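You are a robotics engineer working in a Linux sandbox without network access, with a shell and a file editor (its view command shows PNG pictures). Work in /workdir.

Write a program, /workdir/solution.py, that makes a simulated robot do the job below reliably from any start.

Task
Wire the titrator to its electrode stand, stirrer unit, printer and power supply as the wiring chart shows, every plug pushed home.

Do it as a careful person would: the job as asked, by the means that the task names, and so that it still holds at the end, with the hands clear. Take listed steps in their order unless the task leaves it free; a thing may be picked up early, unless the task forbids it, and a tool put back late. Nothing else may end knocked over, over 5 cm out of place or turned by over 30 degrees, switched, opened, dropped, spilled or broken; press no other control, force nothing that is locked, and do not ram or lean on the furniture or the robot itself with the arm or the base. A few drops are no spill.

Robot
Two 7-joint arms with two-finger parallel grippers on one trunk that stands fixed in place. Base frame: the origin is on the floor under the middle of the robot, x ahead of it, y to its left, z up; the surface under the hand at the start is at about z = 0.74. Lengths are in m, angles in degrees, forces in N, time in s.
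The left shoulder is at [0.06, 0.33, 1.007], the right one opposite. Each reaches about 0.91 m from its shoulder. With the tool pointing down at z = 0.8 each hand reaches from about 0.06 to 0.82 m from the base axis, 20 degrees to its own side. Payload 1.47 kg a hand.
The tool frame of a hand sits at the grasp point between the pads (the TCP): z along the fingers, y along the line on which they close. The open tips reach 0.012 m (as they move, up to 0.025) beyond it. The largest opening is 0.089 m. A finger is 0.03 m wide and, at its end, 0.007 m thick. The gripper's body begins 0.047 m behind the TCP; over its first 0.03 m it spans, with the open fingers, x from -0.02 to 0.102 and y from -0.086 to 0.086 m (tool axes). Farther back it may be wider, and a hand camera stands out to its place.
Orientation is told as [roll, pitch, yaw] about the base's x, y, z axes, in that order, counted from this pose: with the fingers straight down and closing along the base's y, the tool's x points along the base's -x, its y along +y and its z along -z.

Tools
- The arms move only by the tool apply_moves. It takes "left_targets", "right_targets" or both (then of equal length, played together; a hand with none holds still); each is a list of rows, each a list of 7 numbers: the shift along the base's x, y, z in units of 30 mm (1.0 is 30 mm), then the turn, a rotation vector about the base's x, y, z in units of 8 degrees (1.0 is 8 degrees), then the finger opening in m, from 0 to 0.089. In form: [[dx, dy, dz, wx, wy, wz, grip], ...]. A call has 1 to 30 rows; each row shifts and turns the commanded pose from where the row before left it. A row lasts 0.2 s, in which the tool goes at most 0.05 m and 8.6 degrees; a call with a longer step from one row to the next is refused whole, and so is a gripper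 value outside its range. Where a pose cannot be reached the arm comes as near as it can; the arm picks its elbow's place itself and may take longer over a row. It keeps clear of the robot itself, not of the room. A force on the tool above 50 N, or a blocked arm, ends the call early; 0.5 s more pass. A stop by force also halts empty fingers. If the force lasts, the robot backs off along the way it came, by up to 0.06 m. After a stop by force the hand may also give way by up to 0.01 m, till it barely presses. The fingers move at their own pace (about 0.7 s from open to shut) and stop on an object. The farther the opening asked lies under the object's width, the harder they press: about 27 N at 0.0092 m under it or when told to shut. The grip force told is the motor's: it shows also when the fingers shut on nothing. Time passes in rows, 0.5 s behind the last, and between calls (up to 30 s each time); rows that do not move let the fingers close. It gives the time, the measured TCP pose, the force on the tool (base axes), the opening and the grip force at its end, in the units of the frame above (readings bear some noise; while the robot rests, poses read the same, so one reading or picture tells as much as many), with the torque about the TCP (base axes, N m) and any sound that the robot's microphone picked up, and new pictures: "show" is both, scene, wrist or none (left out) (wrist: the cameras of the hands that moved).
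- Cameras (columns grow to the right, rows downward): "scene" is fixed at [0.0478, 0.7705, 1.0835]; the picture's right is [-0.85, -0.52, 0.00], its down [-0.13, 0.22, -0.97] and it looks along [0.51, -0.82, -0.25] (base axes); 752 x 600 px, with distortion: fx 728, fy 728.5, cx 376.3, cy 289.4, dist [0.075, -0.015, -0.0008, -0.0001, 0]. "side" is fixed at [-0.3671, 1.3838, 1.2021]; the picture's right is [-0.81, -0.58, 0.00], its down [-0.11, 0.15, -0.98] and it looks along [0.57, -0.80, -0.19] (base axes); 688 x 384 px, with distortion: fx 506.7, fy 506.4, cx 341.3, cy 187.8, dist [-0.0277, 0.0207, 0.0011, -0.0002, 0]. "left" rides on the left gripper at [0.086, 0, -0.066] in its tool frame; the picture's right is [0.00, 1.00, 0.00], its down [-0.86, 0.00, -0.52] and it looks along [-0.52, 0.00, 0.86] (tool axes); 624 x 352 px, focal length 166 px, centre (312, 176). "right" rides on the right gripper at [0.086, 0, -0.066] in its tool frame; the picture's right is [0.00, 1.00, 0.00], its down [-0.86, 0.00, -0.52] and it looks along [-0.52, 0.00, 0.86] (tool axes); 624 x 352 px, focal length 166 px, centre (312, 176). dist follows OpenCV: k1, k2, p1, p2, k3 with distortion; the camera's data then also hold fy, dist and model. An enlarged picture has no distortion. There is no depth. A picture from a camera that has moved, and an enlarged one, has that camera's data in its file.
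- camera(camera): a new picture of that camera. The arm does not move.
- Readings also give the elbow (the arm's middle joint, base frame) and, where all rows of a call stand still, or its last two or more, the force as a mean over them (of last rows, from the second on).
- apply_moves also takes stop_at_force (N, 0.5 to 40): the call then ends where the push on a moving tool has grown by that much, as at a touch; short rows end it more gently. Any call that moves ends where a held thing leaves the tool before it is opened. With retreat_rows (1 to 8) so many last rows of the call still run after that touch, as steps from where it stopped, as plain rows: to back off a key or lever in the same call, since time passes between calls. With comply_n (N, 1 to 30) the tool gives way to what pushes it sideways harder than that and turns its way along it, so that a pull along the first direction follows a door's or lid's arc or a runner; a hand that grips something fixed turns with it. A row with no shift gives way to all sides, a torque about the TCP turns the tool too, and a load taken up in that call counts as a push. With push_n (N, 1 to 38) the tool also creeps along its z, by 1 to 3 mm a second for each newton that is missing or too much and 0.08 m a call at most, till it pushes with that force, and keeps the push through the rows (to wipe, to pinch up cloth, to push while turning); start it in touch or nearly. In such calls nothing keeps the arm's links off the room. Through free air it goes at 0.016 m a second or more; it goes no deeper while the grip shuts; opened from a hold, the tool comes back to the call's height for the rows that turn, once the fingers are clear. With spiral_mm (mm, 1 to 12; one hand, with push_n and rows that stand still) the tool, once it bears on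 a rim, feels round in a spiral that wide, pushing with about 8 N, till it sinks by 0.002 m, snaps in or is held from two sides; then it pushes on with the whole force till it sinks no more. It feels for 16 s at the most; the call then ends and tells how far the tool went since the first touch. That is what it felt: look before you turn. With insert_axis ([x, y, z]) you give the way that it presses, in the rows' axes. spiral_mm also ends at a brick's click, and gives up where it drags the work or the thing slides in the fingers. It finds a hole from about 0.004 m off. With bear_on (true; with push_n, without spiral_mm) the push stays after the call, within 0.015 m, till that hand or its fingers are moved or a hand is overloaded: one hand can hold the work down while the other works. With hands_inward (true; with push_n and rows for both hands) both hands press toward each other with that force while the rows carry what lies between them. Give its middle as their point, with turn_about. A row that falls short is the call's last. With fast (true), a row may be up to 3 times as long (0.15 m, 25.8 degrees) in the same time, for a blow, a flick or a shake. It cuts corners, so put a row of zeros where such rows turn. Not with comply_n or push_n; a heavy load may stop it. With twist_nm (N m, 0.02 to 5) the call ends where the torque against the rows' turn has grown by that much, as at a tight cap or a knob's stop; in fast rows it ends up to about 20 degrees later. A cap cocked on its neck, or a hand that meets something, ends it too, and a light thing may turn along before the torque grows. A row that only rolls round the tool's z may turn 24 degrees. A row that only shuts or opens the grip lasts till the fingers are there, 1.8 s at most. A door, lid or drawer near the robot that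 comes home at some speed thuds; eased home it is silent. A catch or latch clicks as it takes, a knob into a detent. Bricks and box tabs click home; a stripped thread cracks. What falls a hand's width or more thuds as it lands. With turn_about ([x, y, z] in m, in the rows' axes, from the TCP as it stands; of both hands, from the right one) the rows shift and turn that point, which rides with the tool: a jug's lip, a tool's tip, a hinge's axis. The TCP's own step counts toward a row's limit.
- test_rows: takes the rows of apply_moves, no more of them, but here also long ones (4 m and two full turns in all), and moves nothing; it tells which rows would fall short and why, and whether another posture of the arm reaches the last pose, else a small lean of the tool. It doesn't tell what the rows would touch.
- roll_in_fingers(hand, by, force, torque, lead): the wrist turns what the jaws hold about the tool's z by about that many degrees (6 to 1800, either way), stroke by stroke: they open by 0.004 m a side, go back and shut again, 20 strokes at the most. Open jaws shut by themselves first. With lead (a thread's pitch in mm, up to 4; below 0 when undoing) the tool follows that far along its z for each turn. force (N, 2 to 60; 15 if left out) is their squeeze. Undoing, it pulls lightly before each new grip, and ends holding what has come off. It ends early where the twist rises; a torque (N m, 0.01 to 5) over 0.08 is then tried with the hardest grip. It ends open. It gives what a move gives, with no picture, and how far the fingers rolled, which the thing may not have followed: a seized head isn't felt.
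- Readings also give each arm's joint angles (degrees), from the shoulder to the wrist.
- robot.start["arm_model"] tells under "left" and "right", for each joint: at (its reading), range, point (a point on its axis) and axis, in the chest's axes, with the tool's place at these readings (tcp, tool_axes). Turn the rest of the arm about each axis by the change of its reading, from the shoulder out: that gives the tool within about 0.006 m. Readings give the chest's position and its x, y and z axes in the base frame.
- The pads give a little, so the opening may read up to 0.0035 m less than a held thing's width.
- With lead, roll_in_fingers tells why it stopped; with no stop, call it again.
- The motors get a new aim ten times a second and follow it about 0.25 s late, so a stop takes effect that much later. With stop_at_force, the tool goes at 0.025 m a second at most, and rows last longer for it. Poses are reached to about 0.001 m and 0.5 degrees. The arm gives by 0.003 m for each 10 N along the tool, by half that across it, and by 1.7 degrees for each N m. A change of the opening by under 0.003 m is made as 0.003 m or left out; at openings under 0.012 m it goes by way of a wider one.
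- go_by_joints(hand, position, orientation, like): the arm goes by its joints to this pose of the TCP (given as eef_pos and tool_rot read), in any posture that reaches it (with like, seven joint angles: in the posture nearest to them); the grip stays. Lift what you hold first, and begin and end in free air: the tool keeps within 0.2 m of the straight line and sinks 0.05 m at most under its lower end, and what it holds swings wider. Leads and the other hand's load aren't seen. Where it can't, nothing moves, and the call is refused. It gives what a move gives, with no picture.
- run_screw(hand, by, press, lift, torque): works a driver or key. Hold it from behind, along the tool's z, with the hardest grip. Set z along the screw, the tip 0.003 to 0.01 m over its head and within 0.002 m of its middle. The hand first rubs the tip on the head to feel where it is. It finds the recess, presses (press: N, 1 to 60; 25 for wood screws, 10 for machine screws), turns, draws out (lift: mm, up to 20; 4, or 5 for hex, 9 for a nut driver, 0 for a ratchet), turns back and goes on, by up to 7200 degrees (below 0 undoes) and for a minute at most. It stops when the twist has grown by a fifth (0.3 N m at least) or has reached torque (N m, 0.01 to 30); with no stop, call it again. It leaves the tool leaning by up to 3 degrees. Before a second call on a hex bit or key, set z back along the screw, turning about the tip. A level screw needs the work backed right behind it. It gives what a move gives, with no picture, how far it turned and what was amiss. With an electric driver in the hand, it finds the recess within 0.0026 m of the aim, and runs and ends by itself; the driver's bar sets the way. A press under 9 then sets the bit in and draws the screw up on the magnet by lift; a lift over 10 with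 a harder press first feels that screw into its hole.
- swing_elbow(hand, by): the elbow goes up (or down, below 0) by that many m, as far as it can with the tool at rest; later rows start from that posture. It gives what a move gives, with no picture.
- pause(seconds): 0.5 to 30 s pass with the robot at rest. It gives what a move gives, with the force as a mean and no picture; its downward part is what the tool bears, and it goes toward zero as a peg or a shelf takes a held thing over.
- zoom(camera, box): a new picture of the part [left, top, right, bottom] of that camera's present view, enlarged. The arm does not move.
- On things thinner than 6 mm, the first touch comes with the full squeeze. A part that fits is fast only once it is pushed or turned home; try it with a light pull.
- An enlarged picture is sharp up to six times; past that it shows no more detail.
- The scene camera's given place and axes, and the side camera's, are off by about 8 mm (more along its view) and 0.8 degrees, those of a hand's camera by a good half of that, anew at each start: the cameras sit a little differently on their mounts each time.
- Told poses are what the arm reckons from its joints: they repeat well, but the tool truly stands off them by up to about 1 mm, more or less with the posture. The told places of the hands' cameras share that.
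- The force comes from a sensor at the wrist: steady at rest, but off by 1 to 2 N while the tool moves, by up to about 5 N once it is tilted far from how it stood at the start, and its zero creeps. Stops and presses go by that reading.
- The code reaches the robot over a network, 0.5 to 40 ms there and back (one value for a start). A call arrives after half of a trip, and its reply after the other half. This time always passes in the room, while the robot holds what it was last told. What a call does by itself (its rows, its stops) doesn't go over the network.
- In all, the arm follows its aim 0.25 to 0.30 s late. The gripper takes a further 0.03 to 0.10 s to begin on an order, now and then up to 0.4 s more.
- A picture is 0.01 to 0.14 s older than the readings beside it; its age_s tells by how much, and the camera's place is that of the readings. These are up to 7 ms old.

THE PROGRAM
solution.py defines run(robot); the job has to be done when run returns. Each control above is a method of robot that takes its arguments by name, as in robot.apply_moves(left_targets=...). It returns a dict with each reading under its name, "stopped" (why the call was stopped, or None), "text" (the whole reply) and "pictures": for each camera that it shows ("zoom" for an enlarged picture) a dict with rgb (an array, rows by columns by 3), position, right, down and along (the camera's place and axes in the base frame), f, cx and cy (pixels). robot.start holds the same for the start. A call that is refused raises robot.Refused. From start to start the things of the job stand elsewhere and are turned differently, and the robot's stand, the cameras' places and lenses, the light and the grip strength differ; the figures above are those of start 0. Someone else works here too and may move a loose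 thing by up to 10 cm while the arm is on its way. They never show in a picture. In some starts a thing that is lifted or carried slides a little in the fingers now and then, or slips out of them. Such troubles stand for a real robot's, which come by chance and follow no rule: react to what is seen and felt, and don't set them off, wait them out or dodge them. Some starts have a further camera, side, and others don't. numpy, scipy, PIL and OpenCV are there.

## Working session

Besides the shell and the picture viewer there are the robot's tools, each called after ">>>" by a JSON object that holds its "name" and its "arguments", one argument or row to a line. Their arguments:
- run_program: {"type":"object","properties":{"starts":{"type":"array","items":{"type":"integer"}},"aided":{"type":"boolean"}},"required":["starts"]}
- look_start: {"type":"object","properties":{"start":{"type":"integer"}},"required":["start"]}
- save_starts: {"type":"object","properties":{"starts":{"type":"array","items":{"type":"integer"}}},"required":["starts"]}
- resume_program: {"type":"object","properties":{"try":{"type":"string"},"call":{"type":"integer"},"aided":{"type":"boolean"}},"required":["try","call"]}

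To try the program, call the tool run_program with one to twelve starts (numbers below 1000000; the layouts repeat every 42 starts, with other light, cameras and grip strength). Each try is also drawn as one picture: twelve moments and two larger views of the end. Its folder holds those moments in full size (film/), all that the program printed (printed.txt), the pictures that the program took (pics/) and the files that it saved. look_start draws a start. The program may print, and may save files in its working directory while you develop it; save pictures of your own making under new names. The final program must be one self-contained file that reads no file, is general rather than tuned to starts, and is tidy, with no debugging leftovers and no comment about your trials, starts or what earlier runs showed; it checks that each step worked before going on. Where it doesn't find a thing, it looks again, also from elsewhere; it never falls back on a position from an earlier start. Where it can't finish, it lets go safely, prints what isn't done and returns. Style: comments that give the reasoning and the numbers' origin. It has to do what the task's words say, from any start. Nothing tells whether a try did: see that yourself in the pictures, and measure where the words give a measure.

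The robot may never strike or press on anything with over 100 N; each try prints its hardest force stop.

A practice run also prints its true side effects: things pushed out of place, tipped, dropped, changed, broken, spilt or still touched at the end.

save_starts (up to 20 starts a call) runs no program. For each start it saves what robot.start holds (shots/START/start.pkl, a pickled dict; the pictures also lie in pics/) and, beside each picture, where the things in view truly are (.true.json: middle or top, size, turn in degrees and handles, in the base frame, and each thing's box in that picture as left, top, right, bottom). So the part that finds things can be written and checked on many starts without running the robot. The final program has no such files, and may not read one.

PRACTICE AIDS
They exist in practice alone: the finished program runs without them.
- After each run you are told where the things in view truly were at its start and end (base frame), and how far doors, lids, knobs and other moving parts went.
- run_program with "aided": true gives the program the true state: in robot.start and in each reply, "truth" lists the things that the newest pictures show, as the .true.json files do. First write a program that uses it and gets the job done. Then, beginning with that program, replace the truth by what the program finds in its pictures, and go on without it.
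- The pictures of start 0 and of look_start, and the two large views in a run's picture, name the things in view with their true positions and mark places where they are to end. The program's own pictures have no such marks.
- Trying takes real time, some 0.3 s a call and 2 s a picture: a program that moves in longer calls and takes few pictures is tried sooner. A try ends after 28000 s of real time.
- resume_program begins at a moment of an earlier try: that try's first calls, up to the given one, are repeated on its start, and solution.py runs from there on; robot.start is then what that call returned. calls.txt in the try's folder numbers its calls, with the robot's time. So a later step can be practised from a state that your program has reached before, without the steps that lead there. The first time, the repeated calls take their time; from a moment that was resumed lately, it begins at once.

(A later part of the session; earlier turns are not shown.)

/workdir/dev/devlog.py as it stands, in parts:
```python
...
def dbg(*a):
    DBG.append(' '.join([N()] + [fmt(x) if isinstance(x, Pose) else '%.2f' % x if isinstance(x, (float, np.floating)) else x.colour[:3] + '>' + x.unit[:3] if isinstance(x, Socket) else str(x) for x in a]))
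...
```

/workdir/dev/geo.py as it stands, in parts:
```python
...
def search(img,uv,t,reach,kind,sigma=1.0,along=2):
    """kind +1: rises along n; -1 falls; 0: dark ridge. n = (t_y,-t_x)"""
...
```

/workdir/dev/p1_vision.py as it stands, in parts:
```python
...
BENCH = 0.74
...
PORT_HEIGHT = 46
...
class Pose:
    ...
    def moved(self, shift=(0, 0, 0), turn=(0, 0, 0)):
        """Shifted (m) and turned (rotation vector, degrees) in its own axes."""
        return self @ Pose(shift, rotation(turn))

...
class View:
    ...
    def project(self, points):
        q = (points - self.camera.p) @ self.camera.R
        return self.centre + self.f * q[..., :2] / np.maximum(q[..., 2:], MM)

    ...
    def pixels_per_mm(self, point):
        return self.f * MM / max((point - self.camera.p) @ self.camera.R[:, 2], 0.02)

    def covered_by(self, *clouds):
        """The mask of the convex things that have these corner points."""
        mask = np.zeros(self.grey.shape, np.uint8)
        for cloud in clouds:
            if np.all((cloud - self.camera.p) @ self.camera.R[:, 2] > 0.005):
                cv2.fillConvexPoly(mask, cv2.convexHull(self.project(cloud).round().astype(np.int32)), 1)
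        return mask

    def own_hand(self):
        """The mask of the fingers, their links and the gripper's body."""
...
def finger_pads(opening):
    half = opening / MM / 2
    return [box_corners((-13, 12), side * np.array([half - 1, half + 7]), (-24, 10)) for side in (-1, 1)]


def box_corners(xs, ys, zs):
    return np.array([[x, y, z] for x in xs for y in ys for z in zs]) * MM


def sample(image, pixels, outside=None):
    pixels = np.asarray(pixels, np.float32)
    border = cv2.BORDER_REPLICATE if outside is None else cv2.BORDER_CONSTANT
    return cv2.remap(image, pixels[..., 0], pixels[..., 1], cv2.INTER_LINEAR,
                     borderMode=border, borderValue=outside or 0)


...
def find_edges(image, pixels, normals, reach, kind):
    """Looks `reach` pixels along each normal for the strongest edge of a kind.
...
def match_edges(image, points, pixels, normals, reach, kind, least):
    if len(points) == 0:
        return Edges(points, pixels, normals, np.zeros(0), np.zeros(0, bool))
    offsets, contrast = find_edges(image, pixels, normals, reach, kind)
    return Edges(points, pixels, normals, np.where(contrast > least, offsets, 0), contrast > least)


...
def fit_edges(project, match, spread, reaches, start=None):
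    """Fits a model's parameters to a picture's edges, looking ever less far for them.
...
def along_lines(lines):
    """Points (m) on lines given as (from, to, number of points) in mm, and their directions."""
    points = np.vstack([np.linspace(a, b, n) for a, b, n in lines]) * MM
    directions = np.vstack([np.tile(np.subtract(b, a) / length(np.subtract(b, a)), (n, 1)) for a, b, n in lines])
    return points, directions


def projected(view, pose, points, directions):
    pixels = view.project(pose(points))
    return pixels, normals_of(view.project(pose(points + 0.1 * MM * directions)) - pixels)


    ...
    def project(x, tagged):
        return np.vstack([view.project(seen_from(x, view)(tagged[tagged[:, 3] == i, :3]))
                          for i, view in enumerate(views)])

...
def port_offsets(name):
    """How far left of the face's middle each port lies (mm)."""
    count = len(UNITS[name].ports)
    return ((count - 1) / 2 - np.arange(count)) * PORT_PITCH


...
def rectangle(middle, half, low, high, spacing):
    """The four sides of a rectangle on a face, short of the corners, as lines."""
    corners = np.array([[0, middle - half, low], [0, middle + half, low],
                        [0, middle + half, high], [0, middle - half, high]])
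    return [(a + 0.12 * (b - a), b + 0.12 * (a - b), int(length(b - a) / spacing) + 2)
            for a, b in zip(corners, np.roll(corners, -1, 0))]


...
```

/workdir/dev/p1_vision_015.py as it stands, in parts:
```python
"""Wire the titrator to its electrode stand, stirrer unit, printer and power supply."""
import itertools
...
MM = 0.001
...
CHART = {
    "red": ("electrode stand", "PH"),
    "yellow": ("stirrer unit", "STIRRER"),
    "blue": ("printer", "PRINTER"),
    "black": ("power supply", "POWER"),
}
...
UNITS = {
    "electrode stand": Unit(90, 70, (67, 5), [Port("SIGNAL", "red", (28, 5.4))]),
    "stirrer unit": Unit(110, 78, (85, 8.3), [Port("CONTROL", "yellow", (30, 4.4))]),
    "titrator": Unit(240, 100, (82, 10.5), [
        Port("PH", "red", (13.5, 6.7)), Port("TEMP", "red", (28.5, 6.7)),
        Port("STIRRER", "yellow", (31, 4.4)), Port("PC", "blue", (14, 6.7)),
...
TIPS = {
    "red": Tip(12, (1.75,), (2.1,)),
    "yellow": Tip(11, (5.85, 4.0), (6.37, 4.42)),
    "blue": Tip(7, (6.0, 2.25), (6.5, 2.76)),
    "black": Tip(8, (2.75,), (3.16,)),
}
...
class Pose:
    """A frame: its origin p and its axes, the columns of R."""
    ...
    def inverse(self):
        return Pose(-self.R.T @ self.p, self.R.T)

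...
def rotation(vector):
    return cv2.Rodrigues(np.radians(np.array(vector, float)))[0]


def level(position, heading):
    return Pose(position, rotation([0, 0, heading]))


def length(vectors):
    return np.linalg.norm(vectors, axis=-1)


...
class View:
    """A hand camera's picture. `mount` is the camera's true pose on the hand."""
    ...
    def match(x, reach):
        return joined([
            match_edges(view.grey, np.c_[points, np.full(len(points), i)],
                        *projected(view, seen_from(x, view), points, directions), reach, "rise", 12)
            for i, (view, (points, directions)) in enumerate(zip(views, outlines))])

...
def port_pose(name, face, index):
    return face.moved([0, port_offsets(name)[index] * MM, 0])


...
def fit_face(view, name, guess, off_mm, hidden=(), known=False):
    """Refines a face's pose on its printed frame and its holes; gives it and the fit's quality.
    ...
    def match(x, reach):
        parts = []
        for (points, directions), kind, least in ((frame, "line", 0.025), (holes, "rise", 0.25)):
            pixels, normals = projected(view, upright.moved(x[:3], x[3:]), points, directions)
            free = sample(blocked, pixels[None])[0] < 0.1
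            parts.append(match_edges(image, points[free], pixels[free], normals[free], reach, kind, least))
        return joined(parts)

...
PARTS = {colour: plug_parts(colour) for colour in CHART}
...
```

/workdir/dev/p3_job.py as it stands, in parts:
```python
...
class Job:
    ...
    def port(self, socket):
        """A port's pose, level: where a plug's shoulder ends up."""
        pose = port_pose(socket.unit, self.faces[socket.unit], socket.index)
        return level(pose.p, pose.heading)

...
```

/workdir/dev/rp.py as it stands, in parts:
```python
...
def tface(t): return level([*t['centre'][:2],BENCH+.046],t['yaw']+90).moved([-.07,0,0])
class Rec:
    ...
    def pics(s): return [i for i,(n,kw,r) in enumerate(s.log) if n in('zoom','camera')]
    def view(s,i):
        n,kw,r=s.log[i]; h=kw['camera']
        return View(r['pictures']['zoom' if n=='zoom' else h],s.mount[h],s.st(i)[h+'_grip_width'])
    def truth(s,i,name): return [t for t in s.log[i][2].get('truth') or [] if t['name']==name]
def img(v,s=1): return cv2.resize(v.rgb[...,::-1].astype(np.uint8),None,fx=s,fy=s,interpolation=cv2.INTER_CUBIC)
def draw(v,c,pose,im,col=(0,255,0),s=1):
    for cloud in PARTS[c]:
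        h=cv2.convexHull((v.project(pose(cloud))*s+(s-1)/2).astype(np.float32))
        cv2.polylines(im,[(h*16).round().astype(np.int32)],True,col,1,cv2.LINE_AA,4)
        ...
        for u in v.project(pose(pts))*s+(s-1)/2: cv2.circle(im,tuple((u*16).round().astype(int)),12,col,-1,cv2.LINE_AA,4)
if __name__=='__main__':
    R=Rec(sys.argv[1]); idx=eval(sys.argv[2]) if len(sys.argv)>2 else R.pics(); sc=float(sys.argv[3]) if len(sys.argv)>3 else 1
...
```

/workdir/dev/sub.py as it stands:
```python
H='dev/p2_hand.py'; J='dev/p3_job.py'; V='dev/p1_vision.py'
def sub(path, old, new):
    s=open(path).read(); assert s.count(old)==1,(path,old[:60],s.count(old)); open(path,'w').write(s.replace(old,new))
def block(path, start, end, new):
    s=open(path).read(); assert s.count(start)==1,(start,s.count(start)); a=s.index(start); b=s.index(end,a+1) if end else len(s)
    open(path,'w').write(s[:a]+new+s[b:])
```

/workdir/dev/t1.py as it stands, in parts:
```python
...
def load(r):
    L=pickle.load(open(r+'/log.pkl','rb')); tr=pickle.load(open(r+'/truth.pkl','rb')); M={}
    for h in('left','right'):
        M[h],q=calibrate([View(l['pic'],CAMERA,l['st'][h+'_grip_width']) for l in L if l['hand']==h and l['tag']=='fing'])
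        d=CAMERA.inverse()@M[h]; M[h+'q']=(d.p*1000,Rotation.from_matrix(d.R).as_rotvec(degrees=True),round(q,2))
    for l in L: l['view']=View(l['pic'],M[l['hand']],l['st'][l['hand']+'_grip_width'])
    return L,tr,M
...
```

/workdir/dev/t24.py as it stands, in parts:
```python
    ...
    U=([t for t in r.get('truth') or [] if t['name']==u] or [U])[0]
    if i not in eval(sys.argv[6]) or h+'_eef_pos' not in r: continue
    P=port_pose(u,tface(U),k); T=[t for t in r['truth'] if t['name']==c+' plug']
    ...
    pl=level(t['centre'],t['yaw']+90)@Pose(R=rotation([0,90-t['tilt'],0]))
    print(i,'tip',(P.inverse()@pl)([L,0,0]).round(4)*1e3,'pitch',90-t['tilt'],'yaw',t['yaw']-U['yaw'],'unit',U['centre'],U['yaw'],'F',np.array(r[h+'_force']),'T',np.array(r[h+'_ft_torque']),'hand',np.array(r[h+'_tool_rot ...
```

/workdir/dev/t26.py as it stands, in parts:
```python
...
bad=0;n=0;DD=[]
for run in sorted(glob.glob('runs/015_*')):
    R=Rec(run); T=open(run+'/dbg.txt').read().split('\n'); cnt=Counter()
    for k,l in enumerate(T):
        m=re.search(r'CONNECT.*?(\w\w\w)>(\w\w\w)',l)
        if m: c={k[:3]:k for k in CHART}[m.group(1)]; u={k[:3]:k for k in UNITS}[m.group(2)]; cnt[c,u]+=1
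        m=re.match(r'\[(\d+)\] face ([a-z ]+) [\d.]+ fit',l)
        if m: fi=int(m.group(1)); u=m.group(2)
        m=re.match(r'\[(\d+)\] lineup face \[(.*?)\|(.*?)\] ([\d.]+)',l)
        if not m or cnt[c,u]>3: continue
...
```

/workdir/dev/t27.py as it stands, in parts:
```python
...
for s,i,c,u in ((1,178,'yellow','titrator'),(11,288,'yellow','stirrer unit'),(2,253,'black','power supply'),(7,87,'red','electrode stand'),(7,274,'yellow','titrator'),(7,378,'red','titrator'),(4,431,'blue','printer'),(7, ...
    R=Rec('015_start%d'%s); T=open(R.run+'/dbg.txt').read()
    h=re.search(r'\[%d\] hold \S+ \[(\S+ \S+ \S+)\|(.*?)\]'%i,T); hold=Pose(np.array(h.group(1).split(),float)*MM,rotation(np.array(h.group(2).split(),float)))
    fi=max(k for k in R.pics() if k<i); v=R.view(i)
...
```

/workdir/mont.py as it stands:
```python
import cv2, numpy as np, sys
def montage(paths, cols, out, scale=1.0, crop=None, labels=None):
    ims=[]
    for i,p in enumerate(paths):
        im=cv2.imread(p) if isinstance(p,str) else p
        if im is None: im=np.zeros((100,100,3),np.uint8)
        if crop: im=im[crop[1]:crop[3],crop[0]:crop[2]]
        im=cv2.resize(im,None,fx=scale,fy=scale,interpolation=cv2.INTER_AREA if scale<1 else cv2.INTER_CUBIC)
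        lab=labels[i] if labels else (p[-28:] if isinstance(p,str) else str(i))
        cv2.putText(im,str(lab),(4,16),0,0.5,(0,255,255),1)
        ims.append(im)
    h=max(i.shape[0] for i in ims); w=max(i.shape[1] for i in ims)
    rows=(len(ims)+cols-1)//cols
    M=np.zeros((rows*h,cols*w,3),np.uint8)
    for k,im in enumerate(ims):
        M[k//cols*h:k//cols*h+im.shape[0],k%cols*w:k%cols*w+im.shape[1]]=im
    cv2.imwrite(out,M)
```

View /workdir/v/m1.png

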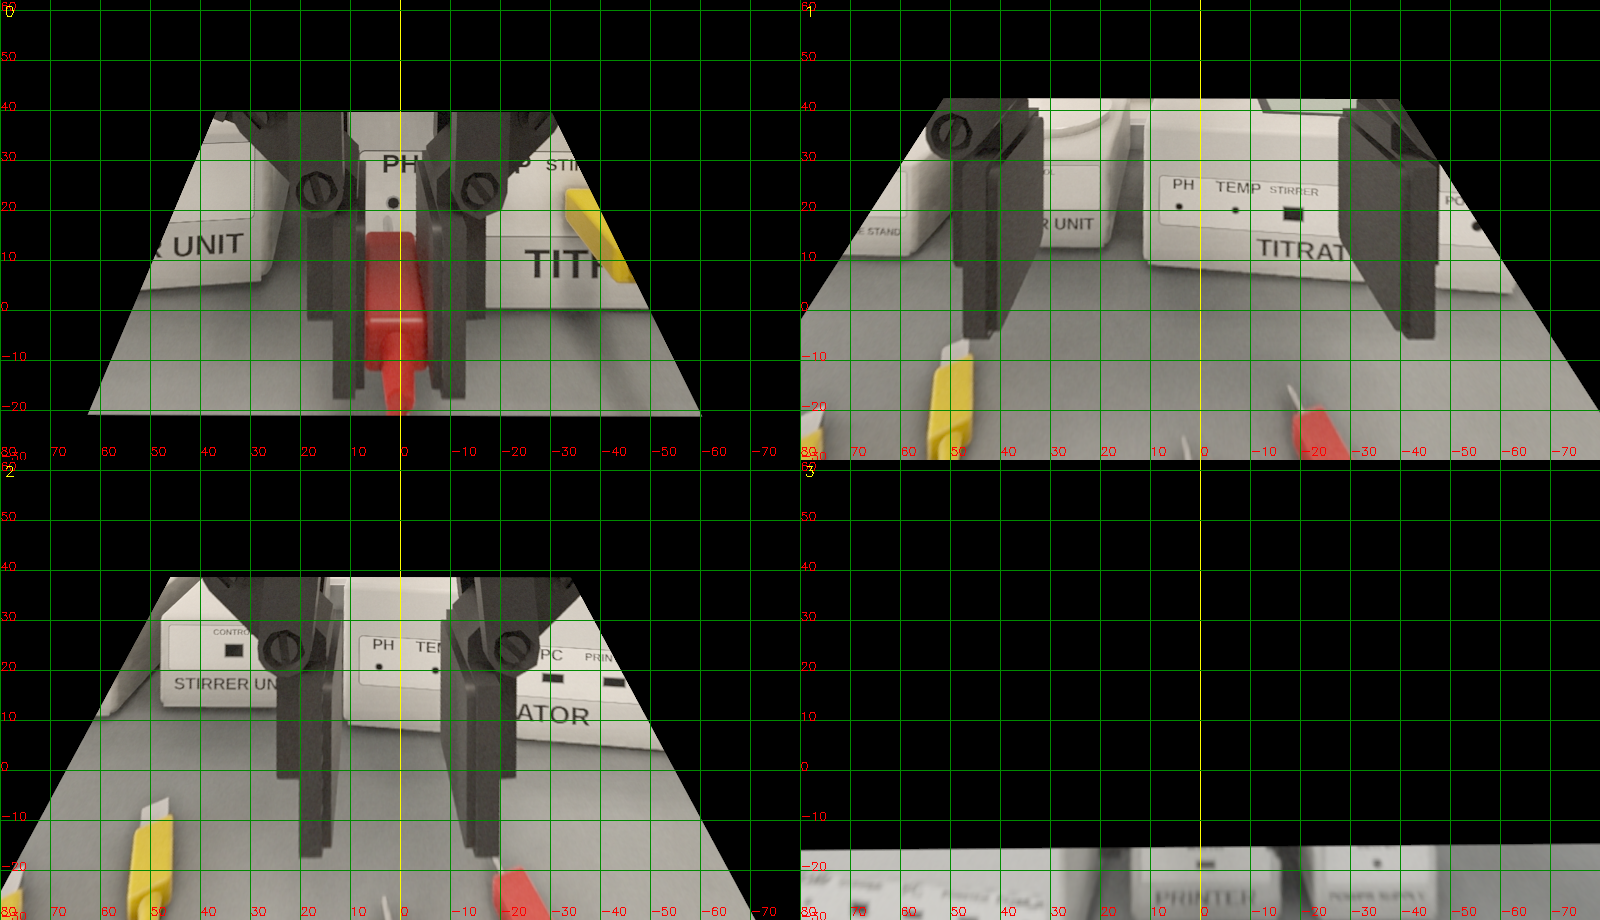

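```bash
cd /workdir && PYTHONPATH=dev python3 - <<'E'
from sub import *
block(V,'''        for side in (-1, 1):
            boxes.append(box_corners((-16, 17)''','''        return self.covered_by(*map(self.hand, boxes))''','''        for side in (-1, 1):
            boxes.append(box_corners((-16, 16), side * np.array([w - 1.2, w + 8]), (tip, tip + 45)))
            boxes.append(box_corners((-10, 16), side * np.array([w, w + 14.5]), (tip + 7, tip + 45)))
            boxes.append(np.vstack([box_corners((-17,), side * np.array([w - 1, w + 15.5]), (tip + 43, tip + 52)),
                                    box_corners((-17,), side * np.array([min(w, 25), w + 50]), (60,))]))
''')
E
python3 - <<'E'
import sys; sys.path.insert(0,'/workdir/dev'); import os; os.chdir('/workdir')
from rp import *
ims=[]
for s in (9,7,2):
    R=Rec('015_start%d'%s); P=R.pics()
    big=[i for i in P if R.view(i).f<400 and R.view(i).opening<0.02][:1]
    for i in [{9:169,7:578,2:253}[s]]+[P[2]]+big:
        v=R.view(i); im=img(v); m=v.own_hand(); im=np.clip(255*(im/255)**.6,0,255).astype(np.uint8); im[m>0]=im[m>0]*0.8+np.array([0,50,0]); ims.append(im)
montage(ims,3,'v/m1.png',0.9)
E
python3 dev/t26.py 1.5 | grep -v "red tit q0 ....  *old .0. 0. 0.. 0.00 new .* \(1.00\|0.9.\)"
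```

```text
015_start16 191 yellow sti q0 1.00 old [ 0.07  0.69 -2.54] 1.00 new [ 0.93  1.17 -3.  ] 1.00
015_start2 253 black pow q0 1.00 old [-1.01 -0.   -1.48] 1.00 new [-0.25 -1.17 -1.82] 0.86
015_start3 373 blue pri q0 0.95 old [ 0.12 -1.97 -1.83] 0.55 new [ 0.11 -1.97 -1.83] 0.55
015_start4 83 black pow q0 1.00 old [-0.98 -0.71 -2.75] 0.92 new [-0.54 -0.26 -2.98] 0.78
015_start4 241 red ele q0 0.33 old [ 2.8 -0.   0.7] 0.00 new [3.42 3.89 0.86] 0.24
015_start4 341 red tit q0 0.97 old [ 1.09  0.02 -3.65] 0.80 new [ 1.38 -1.5  -3.74] 1.00
015_start4 348 red tit q0 0.99 old [ 0.72  0.02 -3.78] 0.73 new [ 1.   -2.23 -3.88] 0.96
015_start4 355 red tit q0 0.99 old [ 0.78  0.02 -3.6 ] 0.74 new [ 0.99 -2.02 -3.7 ] 0.93
015_start4 386 red tit q0 0.97 old [ 0.71  0.02 -3.26] 0.77 new [ 0.9  -1.97 -3.35] 0.96
015_start4 393 red tit q0 0.95 old [ 0.88  0.01 -3.16] 0.73 new [ 1.18 -2.09 -3.25] 0.96
015_start4 400 red tit q0 0.99 old [ 1.27 -0.02 -3.05] 0.73 new [ 1.59 -2.   -3.14] 0.96
015_start6 85 red ele q0 0.33 old [ 3.29  4.11 -2.11] 0.26 new [ 0.29  4.3  -4.46] 0.17
015_start7 87 red ele q0 1.00 old [ 0.13  1.1  -2.16] 0.68 new [-1.65 -0.96 -4.08] 0.25
015_start7 108 red ele q0 1.00 old [ 0.3   1.32 -1.9 ] 0.68 new [-0.93 -0.77 -3.19] 0.21
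015_start7 686 blue pri q0 0.95 old [ 0.02 -1.15 -1.81] 0.67 new [ 0.02 -1.16 -1.81] 0.67
015_start8 305 blue pri q0 1.00 old [ 0.35 -1.39 -2.69] 0.69 new [-0.52 -0.87 -2.16] 0.62
015_start9 82 black pow q0 0.97 old [-0.74 -0.7  -2.24] 0.76 new [-0.8  -0.67 -2.21] 0.59
015_start9 281 blue pri q0 0.93 old [ 2.43 -1.59 -4.38] 0.67 new [ 2.43 -1.59 -4.38] 0.67
119
```

View /workdir/v/m1.png

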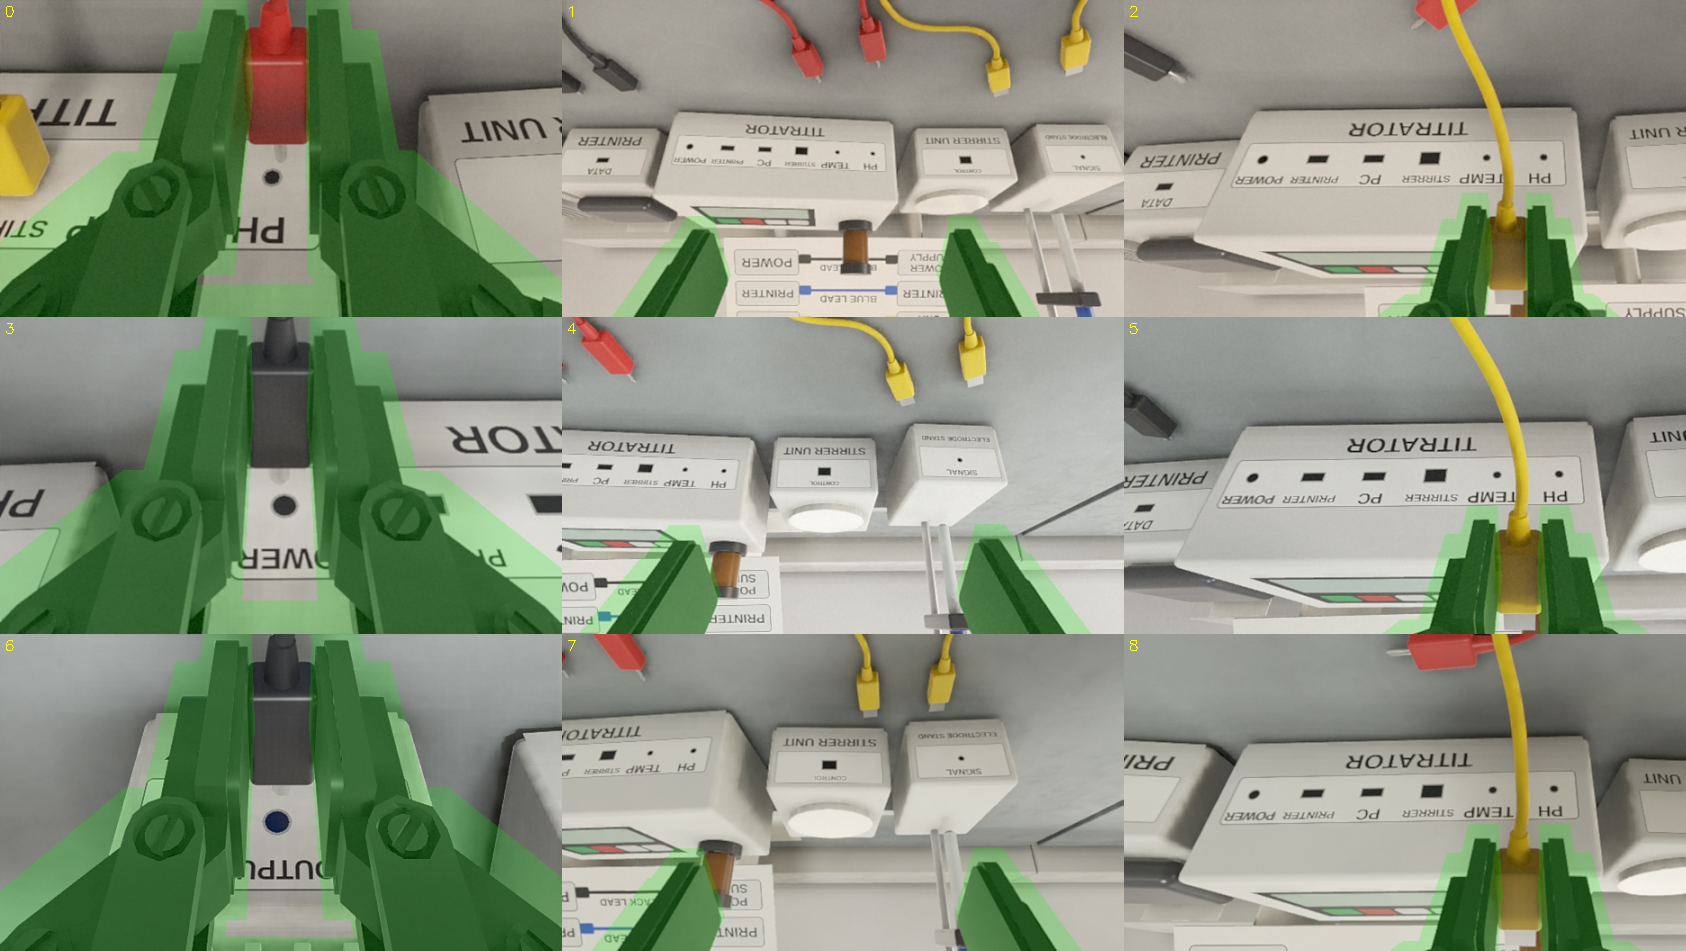

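```bash
cd /workdir && cat > dev/lu.py <<'E'
"""dataset of line-ups with the place where the tip really went in -> dev/lu.pkl"""
import sys,re; sys.path.insert(0,'dev')
from rp import *
out=[]
def pose(a,b): return Pose(np.array(a.split(),float)*MM,rotation(np.array(b.split(),float)))
for run in sorted(glob.glob('runs/015_*')+glob.glob('runs/011_*')):
    R=Rec(run); T=open(run+'/dbg.txt').read().split('\n')
    for k,l in enumerate(T):
        m=re.search(r'CONNECT.*?(\w\w\w)>(\w\w\w)',l)
        if m: c={k[:3]:k for k in CHART}[m.group(1)]
        m=re.match(r'\[(\d+)\] face ([a-z ]+) [\d.]+ fit',l)
        if m: fi=int(m.group(1)); u=m.group(2)
        m=re.match(r'\[(\d+)\] lineup face \[(.*?)\|(.*?)\] ([\d.]+)',l)
        if not m: continue
        i=int(m.group(1)); j=k+1; calls=[]
        while j<len(T) and re.search(r'touch|push ',T[j]):
            mm=re.match(r'\[(\d+)\] push \[(\S+) ',T[j])
            if mm and float(mm.group(2))>4: calls.append(int(mm.group(1)))
            j+=1
        if 'pushed True' not in T[j] or float(T[j].split()[-1])>6: continue
        v=R.view(i); h=re.search(r'\[(\S+ \S+ \S+)\|(.*?)\]',T[k-1]); hold=pose(h.group(1),h.group(2)); t=R.truth(fi,u)
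        if not t: continue
        side=R.log[i][1]['camera']
        H=[Pose(R.log[n][2][side+'_eef_pos'],Rotation.from_euler('xyz',R.log[n][2][side+'_tool_rot'],degrees=True).as_matrix()) for n in calls[:-1]]
        f0,q0=fit_face(R.view(fi),u,tface(t[0]),8); f0,q0=fit_face(R.view(fi),u,f0,3)
        if q0<0.8: continue
        lift=max(n for n in R.pics() if n<fi)
        v.rgb=v.rgb.astype(np.uint8); v.grey=None
        out.append(dict(tag='%s:%d'%(run[6:].replace('start',''),i),colour=c,unit=u,view=v,hold=hold,f0=f0,H=H))
pickle.dump(out,open('dev/lu.pkl','wb')); print(len(out))
E
python3 dev/lu.py; cat > dev/t29.py <<'E'
import sys; sys.path.insert(0,'dev')
from rp import *
import p1_vision_015 as O
D=pickle.load(open('dev/lu.pkl','rb'))
for o in D: v=o['view']; v.rgb=v.rgb.astype(np.float32); v.grey=cv2.cvtColor(v.rgb,cv2.COLOR_RGB2GRAY)
def err(o,f,hold=None):
    c,u=o['colour'],o['unit']; idx=[p.name for p in UNITS[u].ports].index(CHART[c][1]) if u=='titrator' else 0
    p=port_pose(u,f,idx); p=level(p.p,p.heading)
    e=np.array([(p.inverse()@H@(hold or o['hold']))([(15+TIPS[c].length)*MM,0,0]) for H in o['H']])*1e3
    return np.array([e[-1,0]-TIPS[c].length,*e[:,1:].mean(0)])
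if __name__=='__main__':
  E={'old':[],'new':[]}
  own=View.own_hand
  for o in D:
    v=o['view']; hid=[(v.hand@o['hold'])(p) for p in PARTS[o['colour']]]
    f1,q1=fit_face(v,o['unit'],o['f0'],1.5,hid,known=True)
    View.own_hand=O.View.own_hand; fo,qo=O.fit_face(v,o['unit'],o['f0'],3.5,hid,known=True); View.own_hand=own
    E['old'].append(err(o,fo)); E['new'].append(err(o,f1))
    if np.abs(E['new'][-1][1:]).max()>1.1 or length(E['new'][-1][1:]-E['old'][-1][1:])>0.5: print(o['tag'],o['colour'],o['unit'][:3],E['old'][-1],'%.2f'%qo,E['new'][-1],'%.2f'%q1)
  for k,e in E.items(): print(k,np.mean(e,0),np.std(e,0))
E
python3 dev/t29.py
```

```text
88
15_1:83 blue pri [ 2.24  0.26 -0.37] 1.00 [-0.25  0.65  0.74] 0.73
15_11:45 black pow [2.33 0.15 0.85] 0.85 [ 1.53 -0.01  1.28] 0.92
15_11:155 blue pri [ 2.73 -0.13 -0.41] 1.00 [ 2.58 -1.09 -0.32] 0.83
15_11:407 black tit [ 2.12  0.59 -1.02] 0.94 [ 2.32  0.56 -1.18] 0.95
15_12:154 black tit [ 4.01 -0.47 -0.51] 0.95 [ 3.28 -0.49  0.  ] 0.95
15_12:229 blue pri [ 2.23  0.15 -0.67] 1.00 [ 1.5  -0.3  -0.23] 0.80
15_12:592 blue pri [ 5.2  -0.04 -1.16] 0.92 [ 5.21 -0.04 -1.17] 0.93
15_16:154 yellow tit [ 2.52  0.63 -1.41] 0.86 [ 1.23  0.51 -0.8 ] 0.84
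15_19:81 yellow tit [ 2.34  0.05 -1.24] 1.00 [ 1.92 -0.15 -1.13] 0.79
15_19:119 red tit [ 2.2   0.39 -2.06] 0.93 [ 1.86  0.39 -1.89] 0.97
15_19:231 black pow [1.77 0.55 0.73] 1.00 [1.13 0.66 1.1 ] 1.00
15_19:290 blue pri [ 4.03  0.69 -0.96] 1.00 [1.86 0.9  0.4 ] 0.79
15_2:179 red tit [ 2.55 -0.7  -1.78] 1.00 [ 2.52 -0.77 -1.84] 0.96
15_2:253 black pow [ 0.48 -1.26  0.24] 0.67 [-0.27 -0.1   0.58] 0.86
15_2:287 yellow sti [ 1.83 -0.42 -1.03] 1.00 [ 0.85 -0.27 -0.47] 1.00
15_3:82 yellow tit [ 3.37  0.66 -1.29] 1.00 [ 2.9   0.63 -1.15] 0.80
15_3:120 yellow sti [ 2.01  0.71 -0.89] 0.86 [ 1.13  0.55 -0.37] 1.00
15_3:262 red tit [ 5.88  0.84 -1.82] 0.93 [ 5.36  0.83 -1.55] 0.91
15_3:373 blue pri [ 4.41  0.4  -0.69] 0.70 [ 3.98  0.97 -0.42] 0.55
15_4:203 yellow tit [ 2.89  0.37 -1.43] 1.00 [ 1.91 -0.07 -1.01] 0.92
15_4:280 yellow sti [ 2.42 -0.12 -0.57] 1.00 [ 1.47  0.12 -0.05] 1.00
15_4:431 blue pri [ 2.86 -0.39 -0.73] 0.67 [1.29 0.03 0.2 ] 0.75
15_6:157 yellow sti [1.2  0.33 0.28] 1.00 [-0.15  0.44  1.03] 1.00
15_6:382 blue pri [ 1.25  0.6  -0.85] 0.74 [-0.84  0.45  0.36] 0.85
15_6:522 red tit [ 2.82 -0.22 -0.8 ] 1.00 [ 1.65 -0.19 -0.1 ] 1.00
15_7:614 blue tit [ 3.58 -0.35 -0.93] 0.74 [ 2.58 -0.18 -0.4 ] 0.91
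15_7:686 blue pri [ 1.55  0.2  -0.26] 0.73 [ 1.41 -0.44 -0.17] 0.67
15_7:812 red tit [ 2.68 -0.33 -0.88] 1.00 [ 2.97 -0.39 -1.17] 0.93
15_8:118 yellow tit [ 3.7   0.37 -1.26] 1.00 [ 3.67  0.33 -1.36] 0.92
15_8:305 blue pri [ 2.32  0.44 -0.71] 0.75 [ 2.1  -0.36 -0.58] 0.62
15_9:245 blue tit [ 3.92 -0.2  -1.07] 0.81 [ 2.33  0.08 -0.32] 0.96
15_9:281 blue pri [ 1.8  -0.26 -0.42] 0.64 [-0.63  0.24  0.84] 0.67
old [ 2.42  0.12 -0.55] [1.12 0.42 0.58]
new [ 1.96  0.1  -0.3 ] [1.2  0.44 0.63]
```

```bash
cd /workdir && cat > dev/t30.py <<'E'
import sys; sys.path.insert(0,'dev')
from t29 import *
def hole_outline(kind,left=0,step=1):
    hole=TIPS[kind].hole
    if len(hole)==2: lines=rectangle(left,hole[0],-hole[1],hole[1],step)
    else:
        lines=[]
        for angle in np.arange(24)*np.pi/12:
            rim=np.array([0,left+hole[0]*np.cos(angle),hole[0]*np.sin(angle)]); lines.append((rim,rim+[0,-np.sin(angle),np.cos(angle)],1))
    return along_lines(lines)
def fit_hole(view,colour,port,hidden,sx,sz):
    points,directions=hole_outline(colour)
    blocked=cv2.dilate(view.covered_by(*hidden),np.ones((5,5))).astype(np.float32)
    image=np.log(view.grey+10)
    up=level([*port.p[:2],BENCH+PORT_HEIGHT*MM],port.heading); scale=view.pixels_per_mm(up.p)
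    shifts=np.stack(np.meshgrid(0,*[np.arange(-6,6.1,0.5)*MM]*2),-1).reshape(-1,3)
    normals=projected(view,up,points,directions)[1]*0.6*scale
    pixels=view.project(up(points+shifts[:,None]))
    contrast=(sample(image,pixels+normals)-sample(image,pixels-normals)).clip(-0.7,0.7)
    start=shifts[np.argmax((contrast*(sample(blocked,pixels)<0.1)).sum(1))]
    def match(x,reach):
        pixels,normals=projected(view,up.moved(x),points,directions); free=sample(blocked,pixels[None])[0]<0.1
        return match_edges(image,points[free],pixels[free],normals[free],reach,'rise',0.25)
    x,q=fit_edges(lambda x,p:view.project(up.moved(x)(p)),match,[sx*MM,3*MM,sz*MM],(1.5*scale,3,2),start)
    return up.moved(x),q,len(match(x,2).found)/len(points)
for sx,sz in ((1,.7),(.3,1),(.01,2),(1,.3)):
    E=[];Q=[]
    for o in D:
        c,u=o['colour'],o['unit']; idx=[p.name for p in UNITS[u].ports].index(CHART[c][1]) if u=='titrator' else 0
        v=o['view']; hid=[(v.hand@o['hold'])(p) for p in PARTS[c]]
        p,q,fr=fit_hole(v,c,port_pose(u,o['f0'],idx),hid,sx,sz)
        E.append(err(o,p.moved([0,-port_offsets(u)[idx]*MM,0]))); Q.append((q,fr))
    E=np.array(E);Q=np.array(Q); print(sx,sz,E.mean(0),E.std(0),Q.min(0),np.percentile(Q,5,0))
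    if sx==1 and sz==.7:
        for c in CHART:
            for t in (0,1): m=[o['colour']==c and (o['unit']=='titrator')==t for o in D]; print('  ',c,t,sum(m),E[m].mean(0),E[m].std(0))
        for o,e,q in zip(D,E,Q):
            if abs(e[1])>1 or abs(e[2]+.4)>1.2 or q[0]<.75 or q[1]<.5: print('     ',o['tag'],o['colour'],o['unit'][:3],e,q)
E
python3 dev/t30.py
```

```text
1 0.7 [ 2.23  0.13 -0.45] [1.08 0.46 0.49] [0.5  0.38] [0.67 0.62]
   red 0 8 [ 1.25  0.08 -0.63] [0.77 0.44 0.21]
   red 1 10 [ 3.12  0.13 -1.16] [1.06 0.48 0.52]
   yellow 0 11 [ 1.3   0.16 -0.38] [0.76 0.35 0.3 ]
   yellow 1 10 [ 2.34 -0.13 -0.74] [0.4  0.38 0.27]
   blue 0 13 [ 2.12 -0.01 -0.09] [1.16 0.43 0.25]
   blue 1 13 [ 2.87  0.48 -0.52] [0.68 0.58 0.37]
   black 0 12 [1.92 0.13 0.12] [0.73 0.31 0.3 ]
   black 1 11 [ 2.72  0.16 -0.42] [1.11 0.35 0.34]
      15_19:119 red tit [ 2.27  0.42 -2.03] [1. 1.]
      15_19:195 blue tit [ 2.33  1.43 -0.97] [0.84 1.  ]
      15_19:326 yellow sti [-0.47  0.3  -0.29] [1.   0.38]
      15_2:179 red tit [ 2.6  -0.74 -1.83] [1. 1.]
      15_3:262 red tit [ 5.94  0.85 -1.76] [1. 1.]
      15_3:301 blue tit [ 3.94  1.6  -0.63] [0.84 1.  ]
      15_4:83 black pow [2.11 0.09 0.44] [0.71 1.  ]
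      15_6:345 black pow [1.27 0.61 0.27] [0.67 1.  ]
      15_7:650 black pow [ 2.61  0.11 -0.3 ] [0.58 1.  ]
      15_7:686 blue pri [ 1.23 -0.36  0.07] [0.5 1. ]
      15_9:82 black pow [ 2.68 -0.18 -0.59] [0.5 1. ]
      15_9:245 blue tit [ 4.03  0.98 -1.22] [0.5 1. ]
      15_9:317 black tit [ 3.47 -0.21 -0.9 ] [0.67 1.  ]
0.3 1 [ 2.28  0.13 -0.45] [1.29 0.46 0.81] [0.5  0.38] [0.59 0.61]
0.01 2 [ 2.31  0.13 -0.46] [1.32 0.47 0.85] [0.5  0.38] [0.58 0.61]
1 0.3 [ 2.68  0.13 -0.77] [1.15 0.46 0.32] [0.5  0.38] [0.51 0.62]
```

```bash
cd /workdir && cat > dev/t31.py <<'E'
import sys; sys.path.insert(0,'dev')
src=open('dev/t30.py').read().split('for sx,sz in')[0]; exec(src)
ims=[];lab=[]
for o in D:
    if o['tag'] in '15_19:195 15_3:301 15_19:119 15_2:179 15_7:686 15_9:82 15_9:245 15_19:326 15_7:650 15_11:155 15_1:83 15_3:262'.split():
        c,u=o['colour'],o['unit']; idx=[p.name for p in UNITS[u].ports].index(CHART[c][1]) if u=='titrator' else 0
        v=o['view']; hid=[(v.hand@o['hold'])(p) for p in PARTS[c]]
        p,q,fr=fit_hole(v,c,port_pose(u,o['f0'],idx),hid,1,.7)
        s=3; im=img(v,s); im=np.clip(255*(im/255)**.7,0,255).astype(np.uint8)
        for w in v.project(p(hole_outline(c)[0]))*s+(s-1)/2: cv2.circle(im,tuple((w*16).round().astype(int)),16,(255,0,255),-1,cv2.LINE_AA,4)
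        draw(v,c,v.hand@o['hold'],im,s=s)
        x,y=(v.project(p.p)*s).astype(int); im=cv2.copyMakeBorder(im,400,400,400,400,0)[y+400-330:y+400+90,x+400-200:x+400+200]
        ims.append(im); lab.append(o['tag']+' %s'%err(o,p.moved([0,-port_offsets(u)[idx]*MM,0]))[1:])
montage(ims,4,'v/m1.png',1,labels=lab)
E
rm -f v/m1.png; python3 dev/t31.py
```

```text
(no output)
```

View /workdir/v/m1.png

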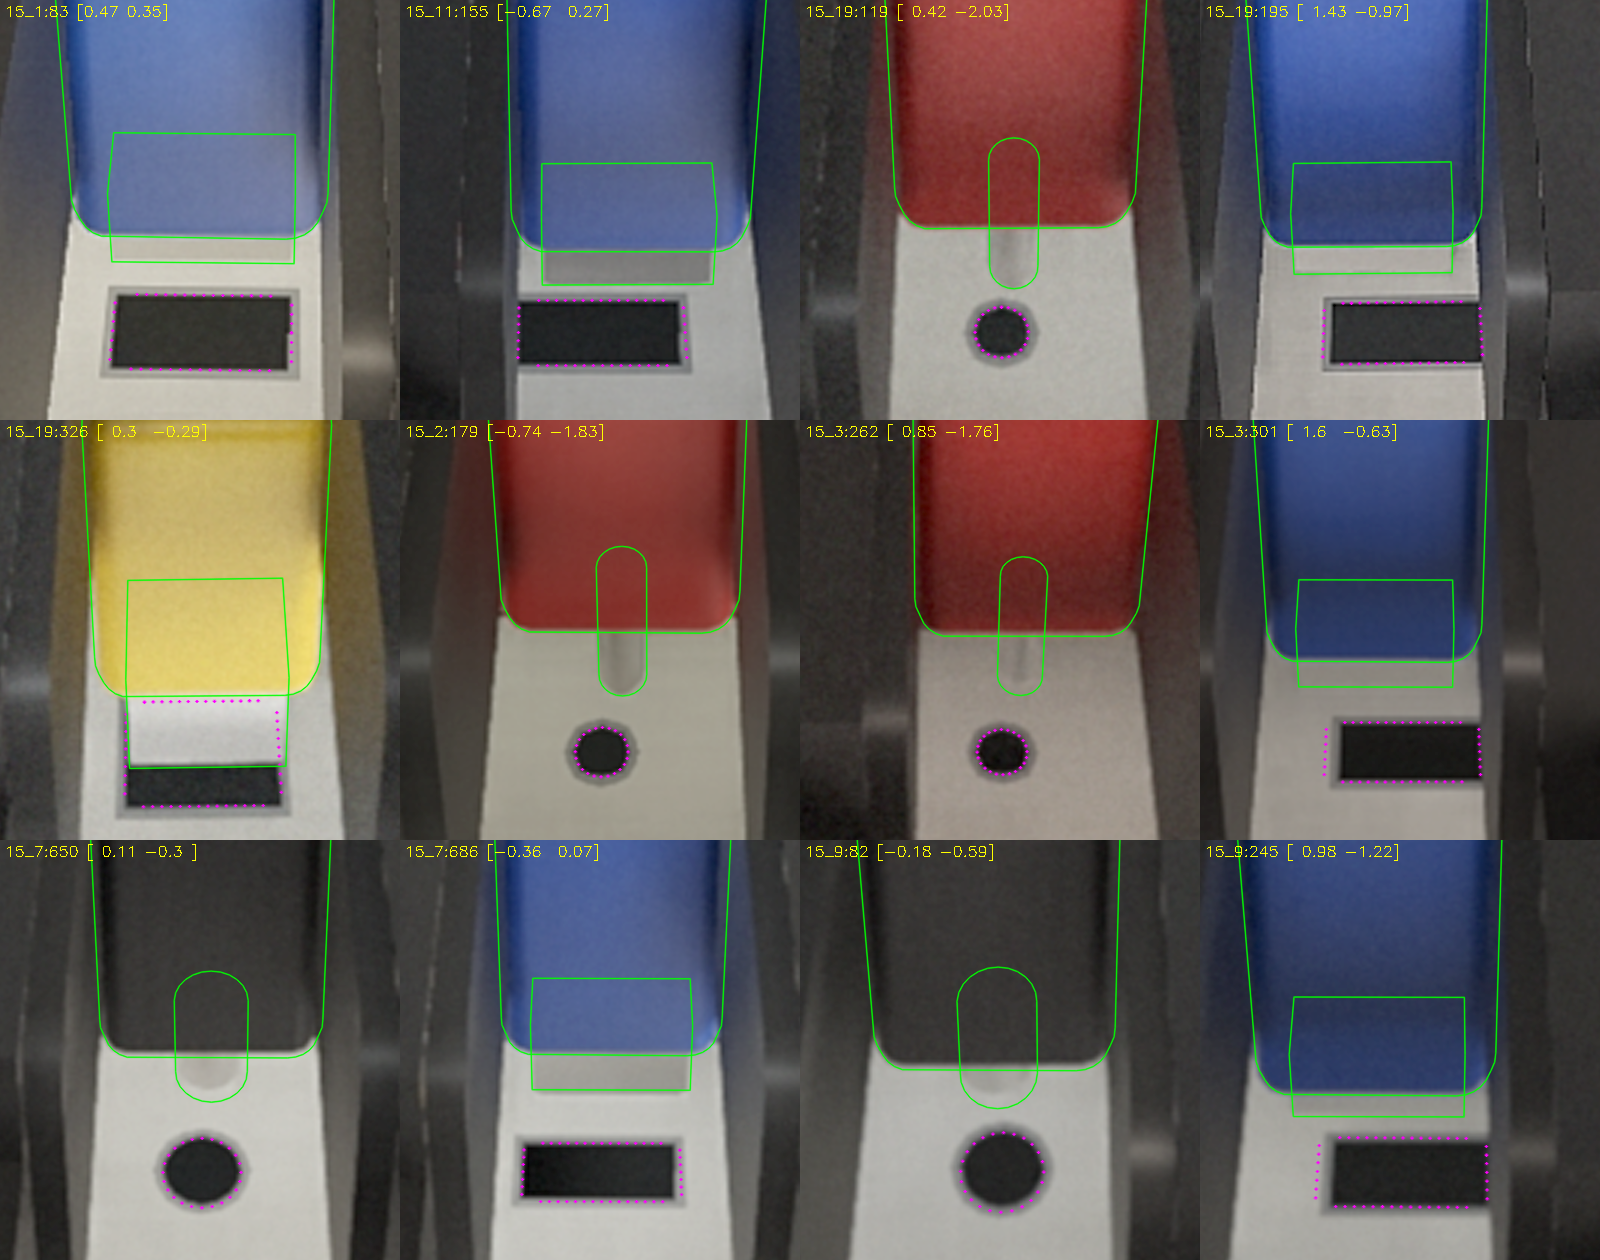

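```bash
cd /workdir && cat > dev/t32.py <<'E'
import sys; sys.path.insert(0,'dev')
src=open('dev/t30.py').read().split('for sx,sz in')[0]; exec(src)
S={}
for o in D:
    c,u=o['colour'],o['unit']; idx=[p.name for p in UNITS[u].ports].index(CHART[c][1]) if u=='titrator' else 0
    v=o['view']; hid=[(v.hand@o['hold'])(p) for p in PARTS[c]]+[v.hand(p) for p in finger_pads(v.opening)]
    p,q,fr=fit_hole(v,c,port_pose(u,o['f0'],idx),hid,1,.7)
    pts,d=hole_outline(c); px,n=projected(v,p,pts,d); off,con=find_edges(np.log(v.grey+10),px,n,4,'rise')
    free=sample(cv2.dilate(v.covered_by(*hid),np.ones((5,5))).astype(np.float32),px[None])[0]<.1
    sy=length(v.project(p([0,MM,0]))-v.project(p.p)); sz=length(v.project(p([0,0,MM]))-v.project(p.p))
    def half(ax,s):
        a=[off[free&(n[:,ax]*sg>.9)] for sg in (1,-1)]
        return np.mean([x.mean() for x in a])/s if min(map(len,a))>1 else np.nan
    S.setdefault(c,[]).append((half(0,sy),half(1,sz)))
for c,s in S.items(): print(c,TIPS[c].hole,np.nanmean(s,0),np.nanstd(s,0),np.isfinite(s).sum(0))
E
python3 dev/t32.py
```

```text
black (3.16,) [-0.09 -0.15] [0.06 0.07] [23 22]
blue (6.5, 2.76) [-0.19 -0.12] [0.06 0.07] [20 26]
red (2.1,) [-0.02 -0.1 ] [0.05 0.06] [18 18]
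yellow (6.37, 4.42) [-0.14   nan] [0.04  nan] [16  0]/workdir/dev/t32.py:15: RuntimeWarning: Mean of empty slice
  for c,s in S.items(): print(c,TIPS[c].hole,np.nanmean(s,0),np.nanstd(s,0),np.isfinite(s).sum(0))
numpy/lib/_nanfunctions_impl.py:2015: RuntimeWarning: Degrees of freedom <= 0 for slice.
  var = nanvar(a, axis=axis, dtype=dtype, out=out, ddof=ddof,
```

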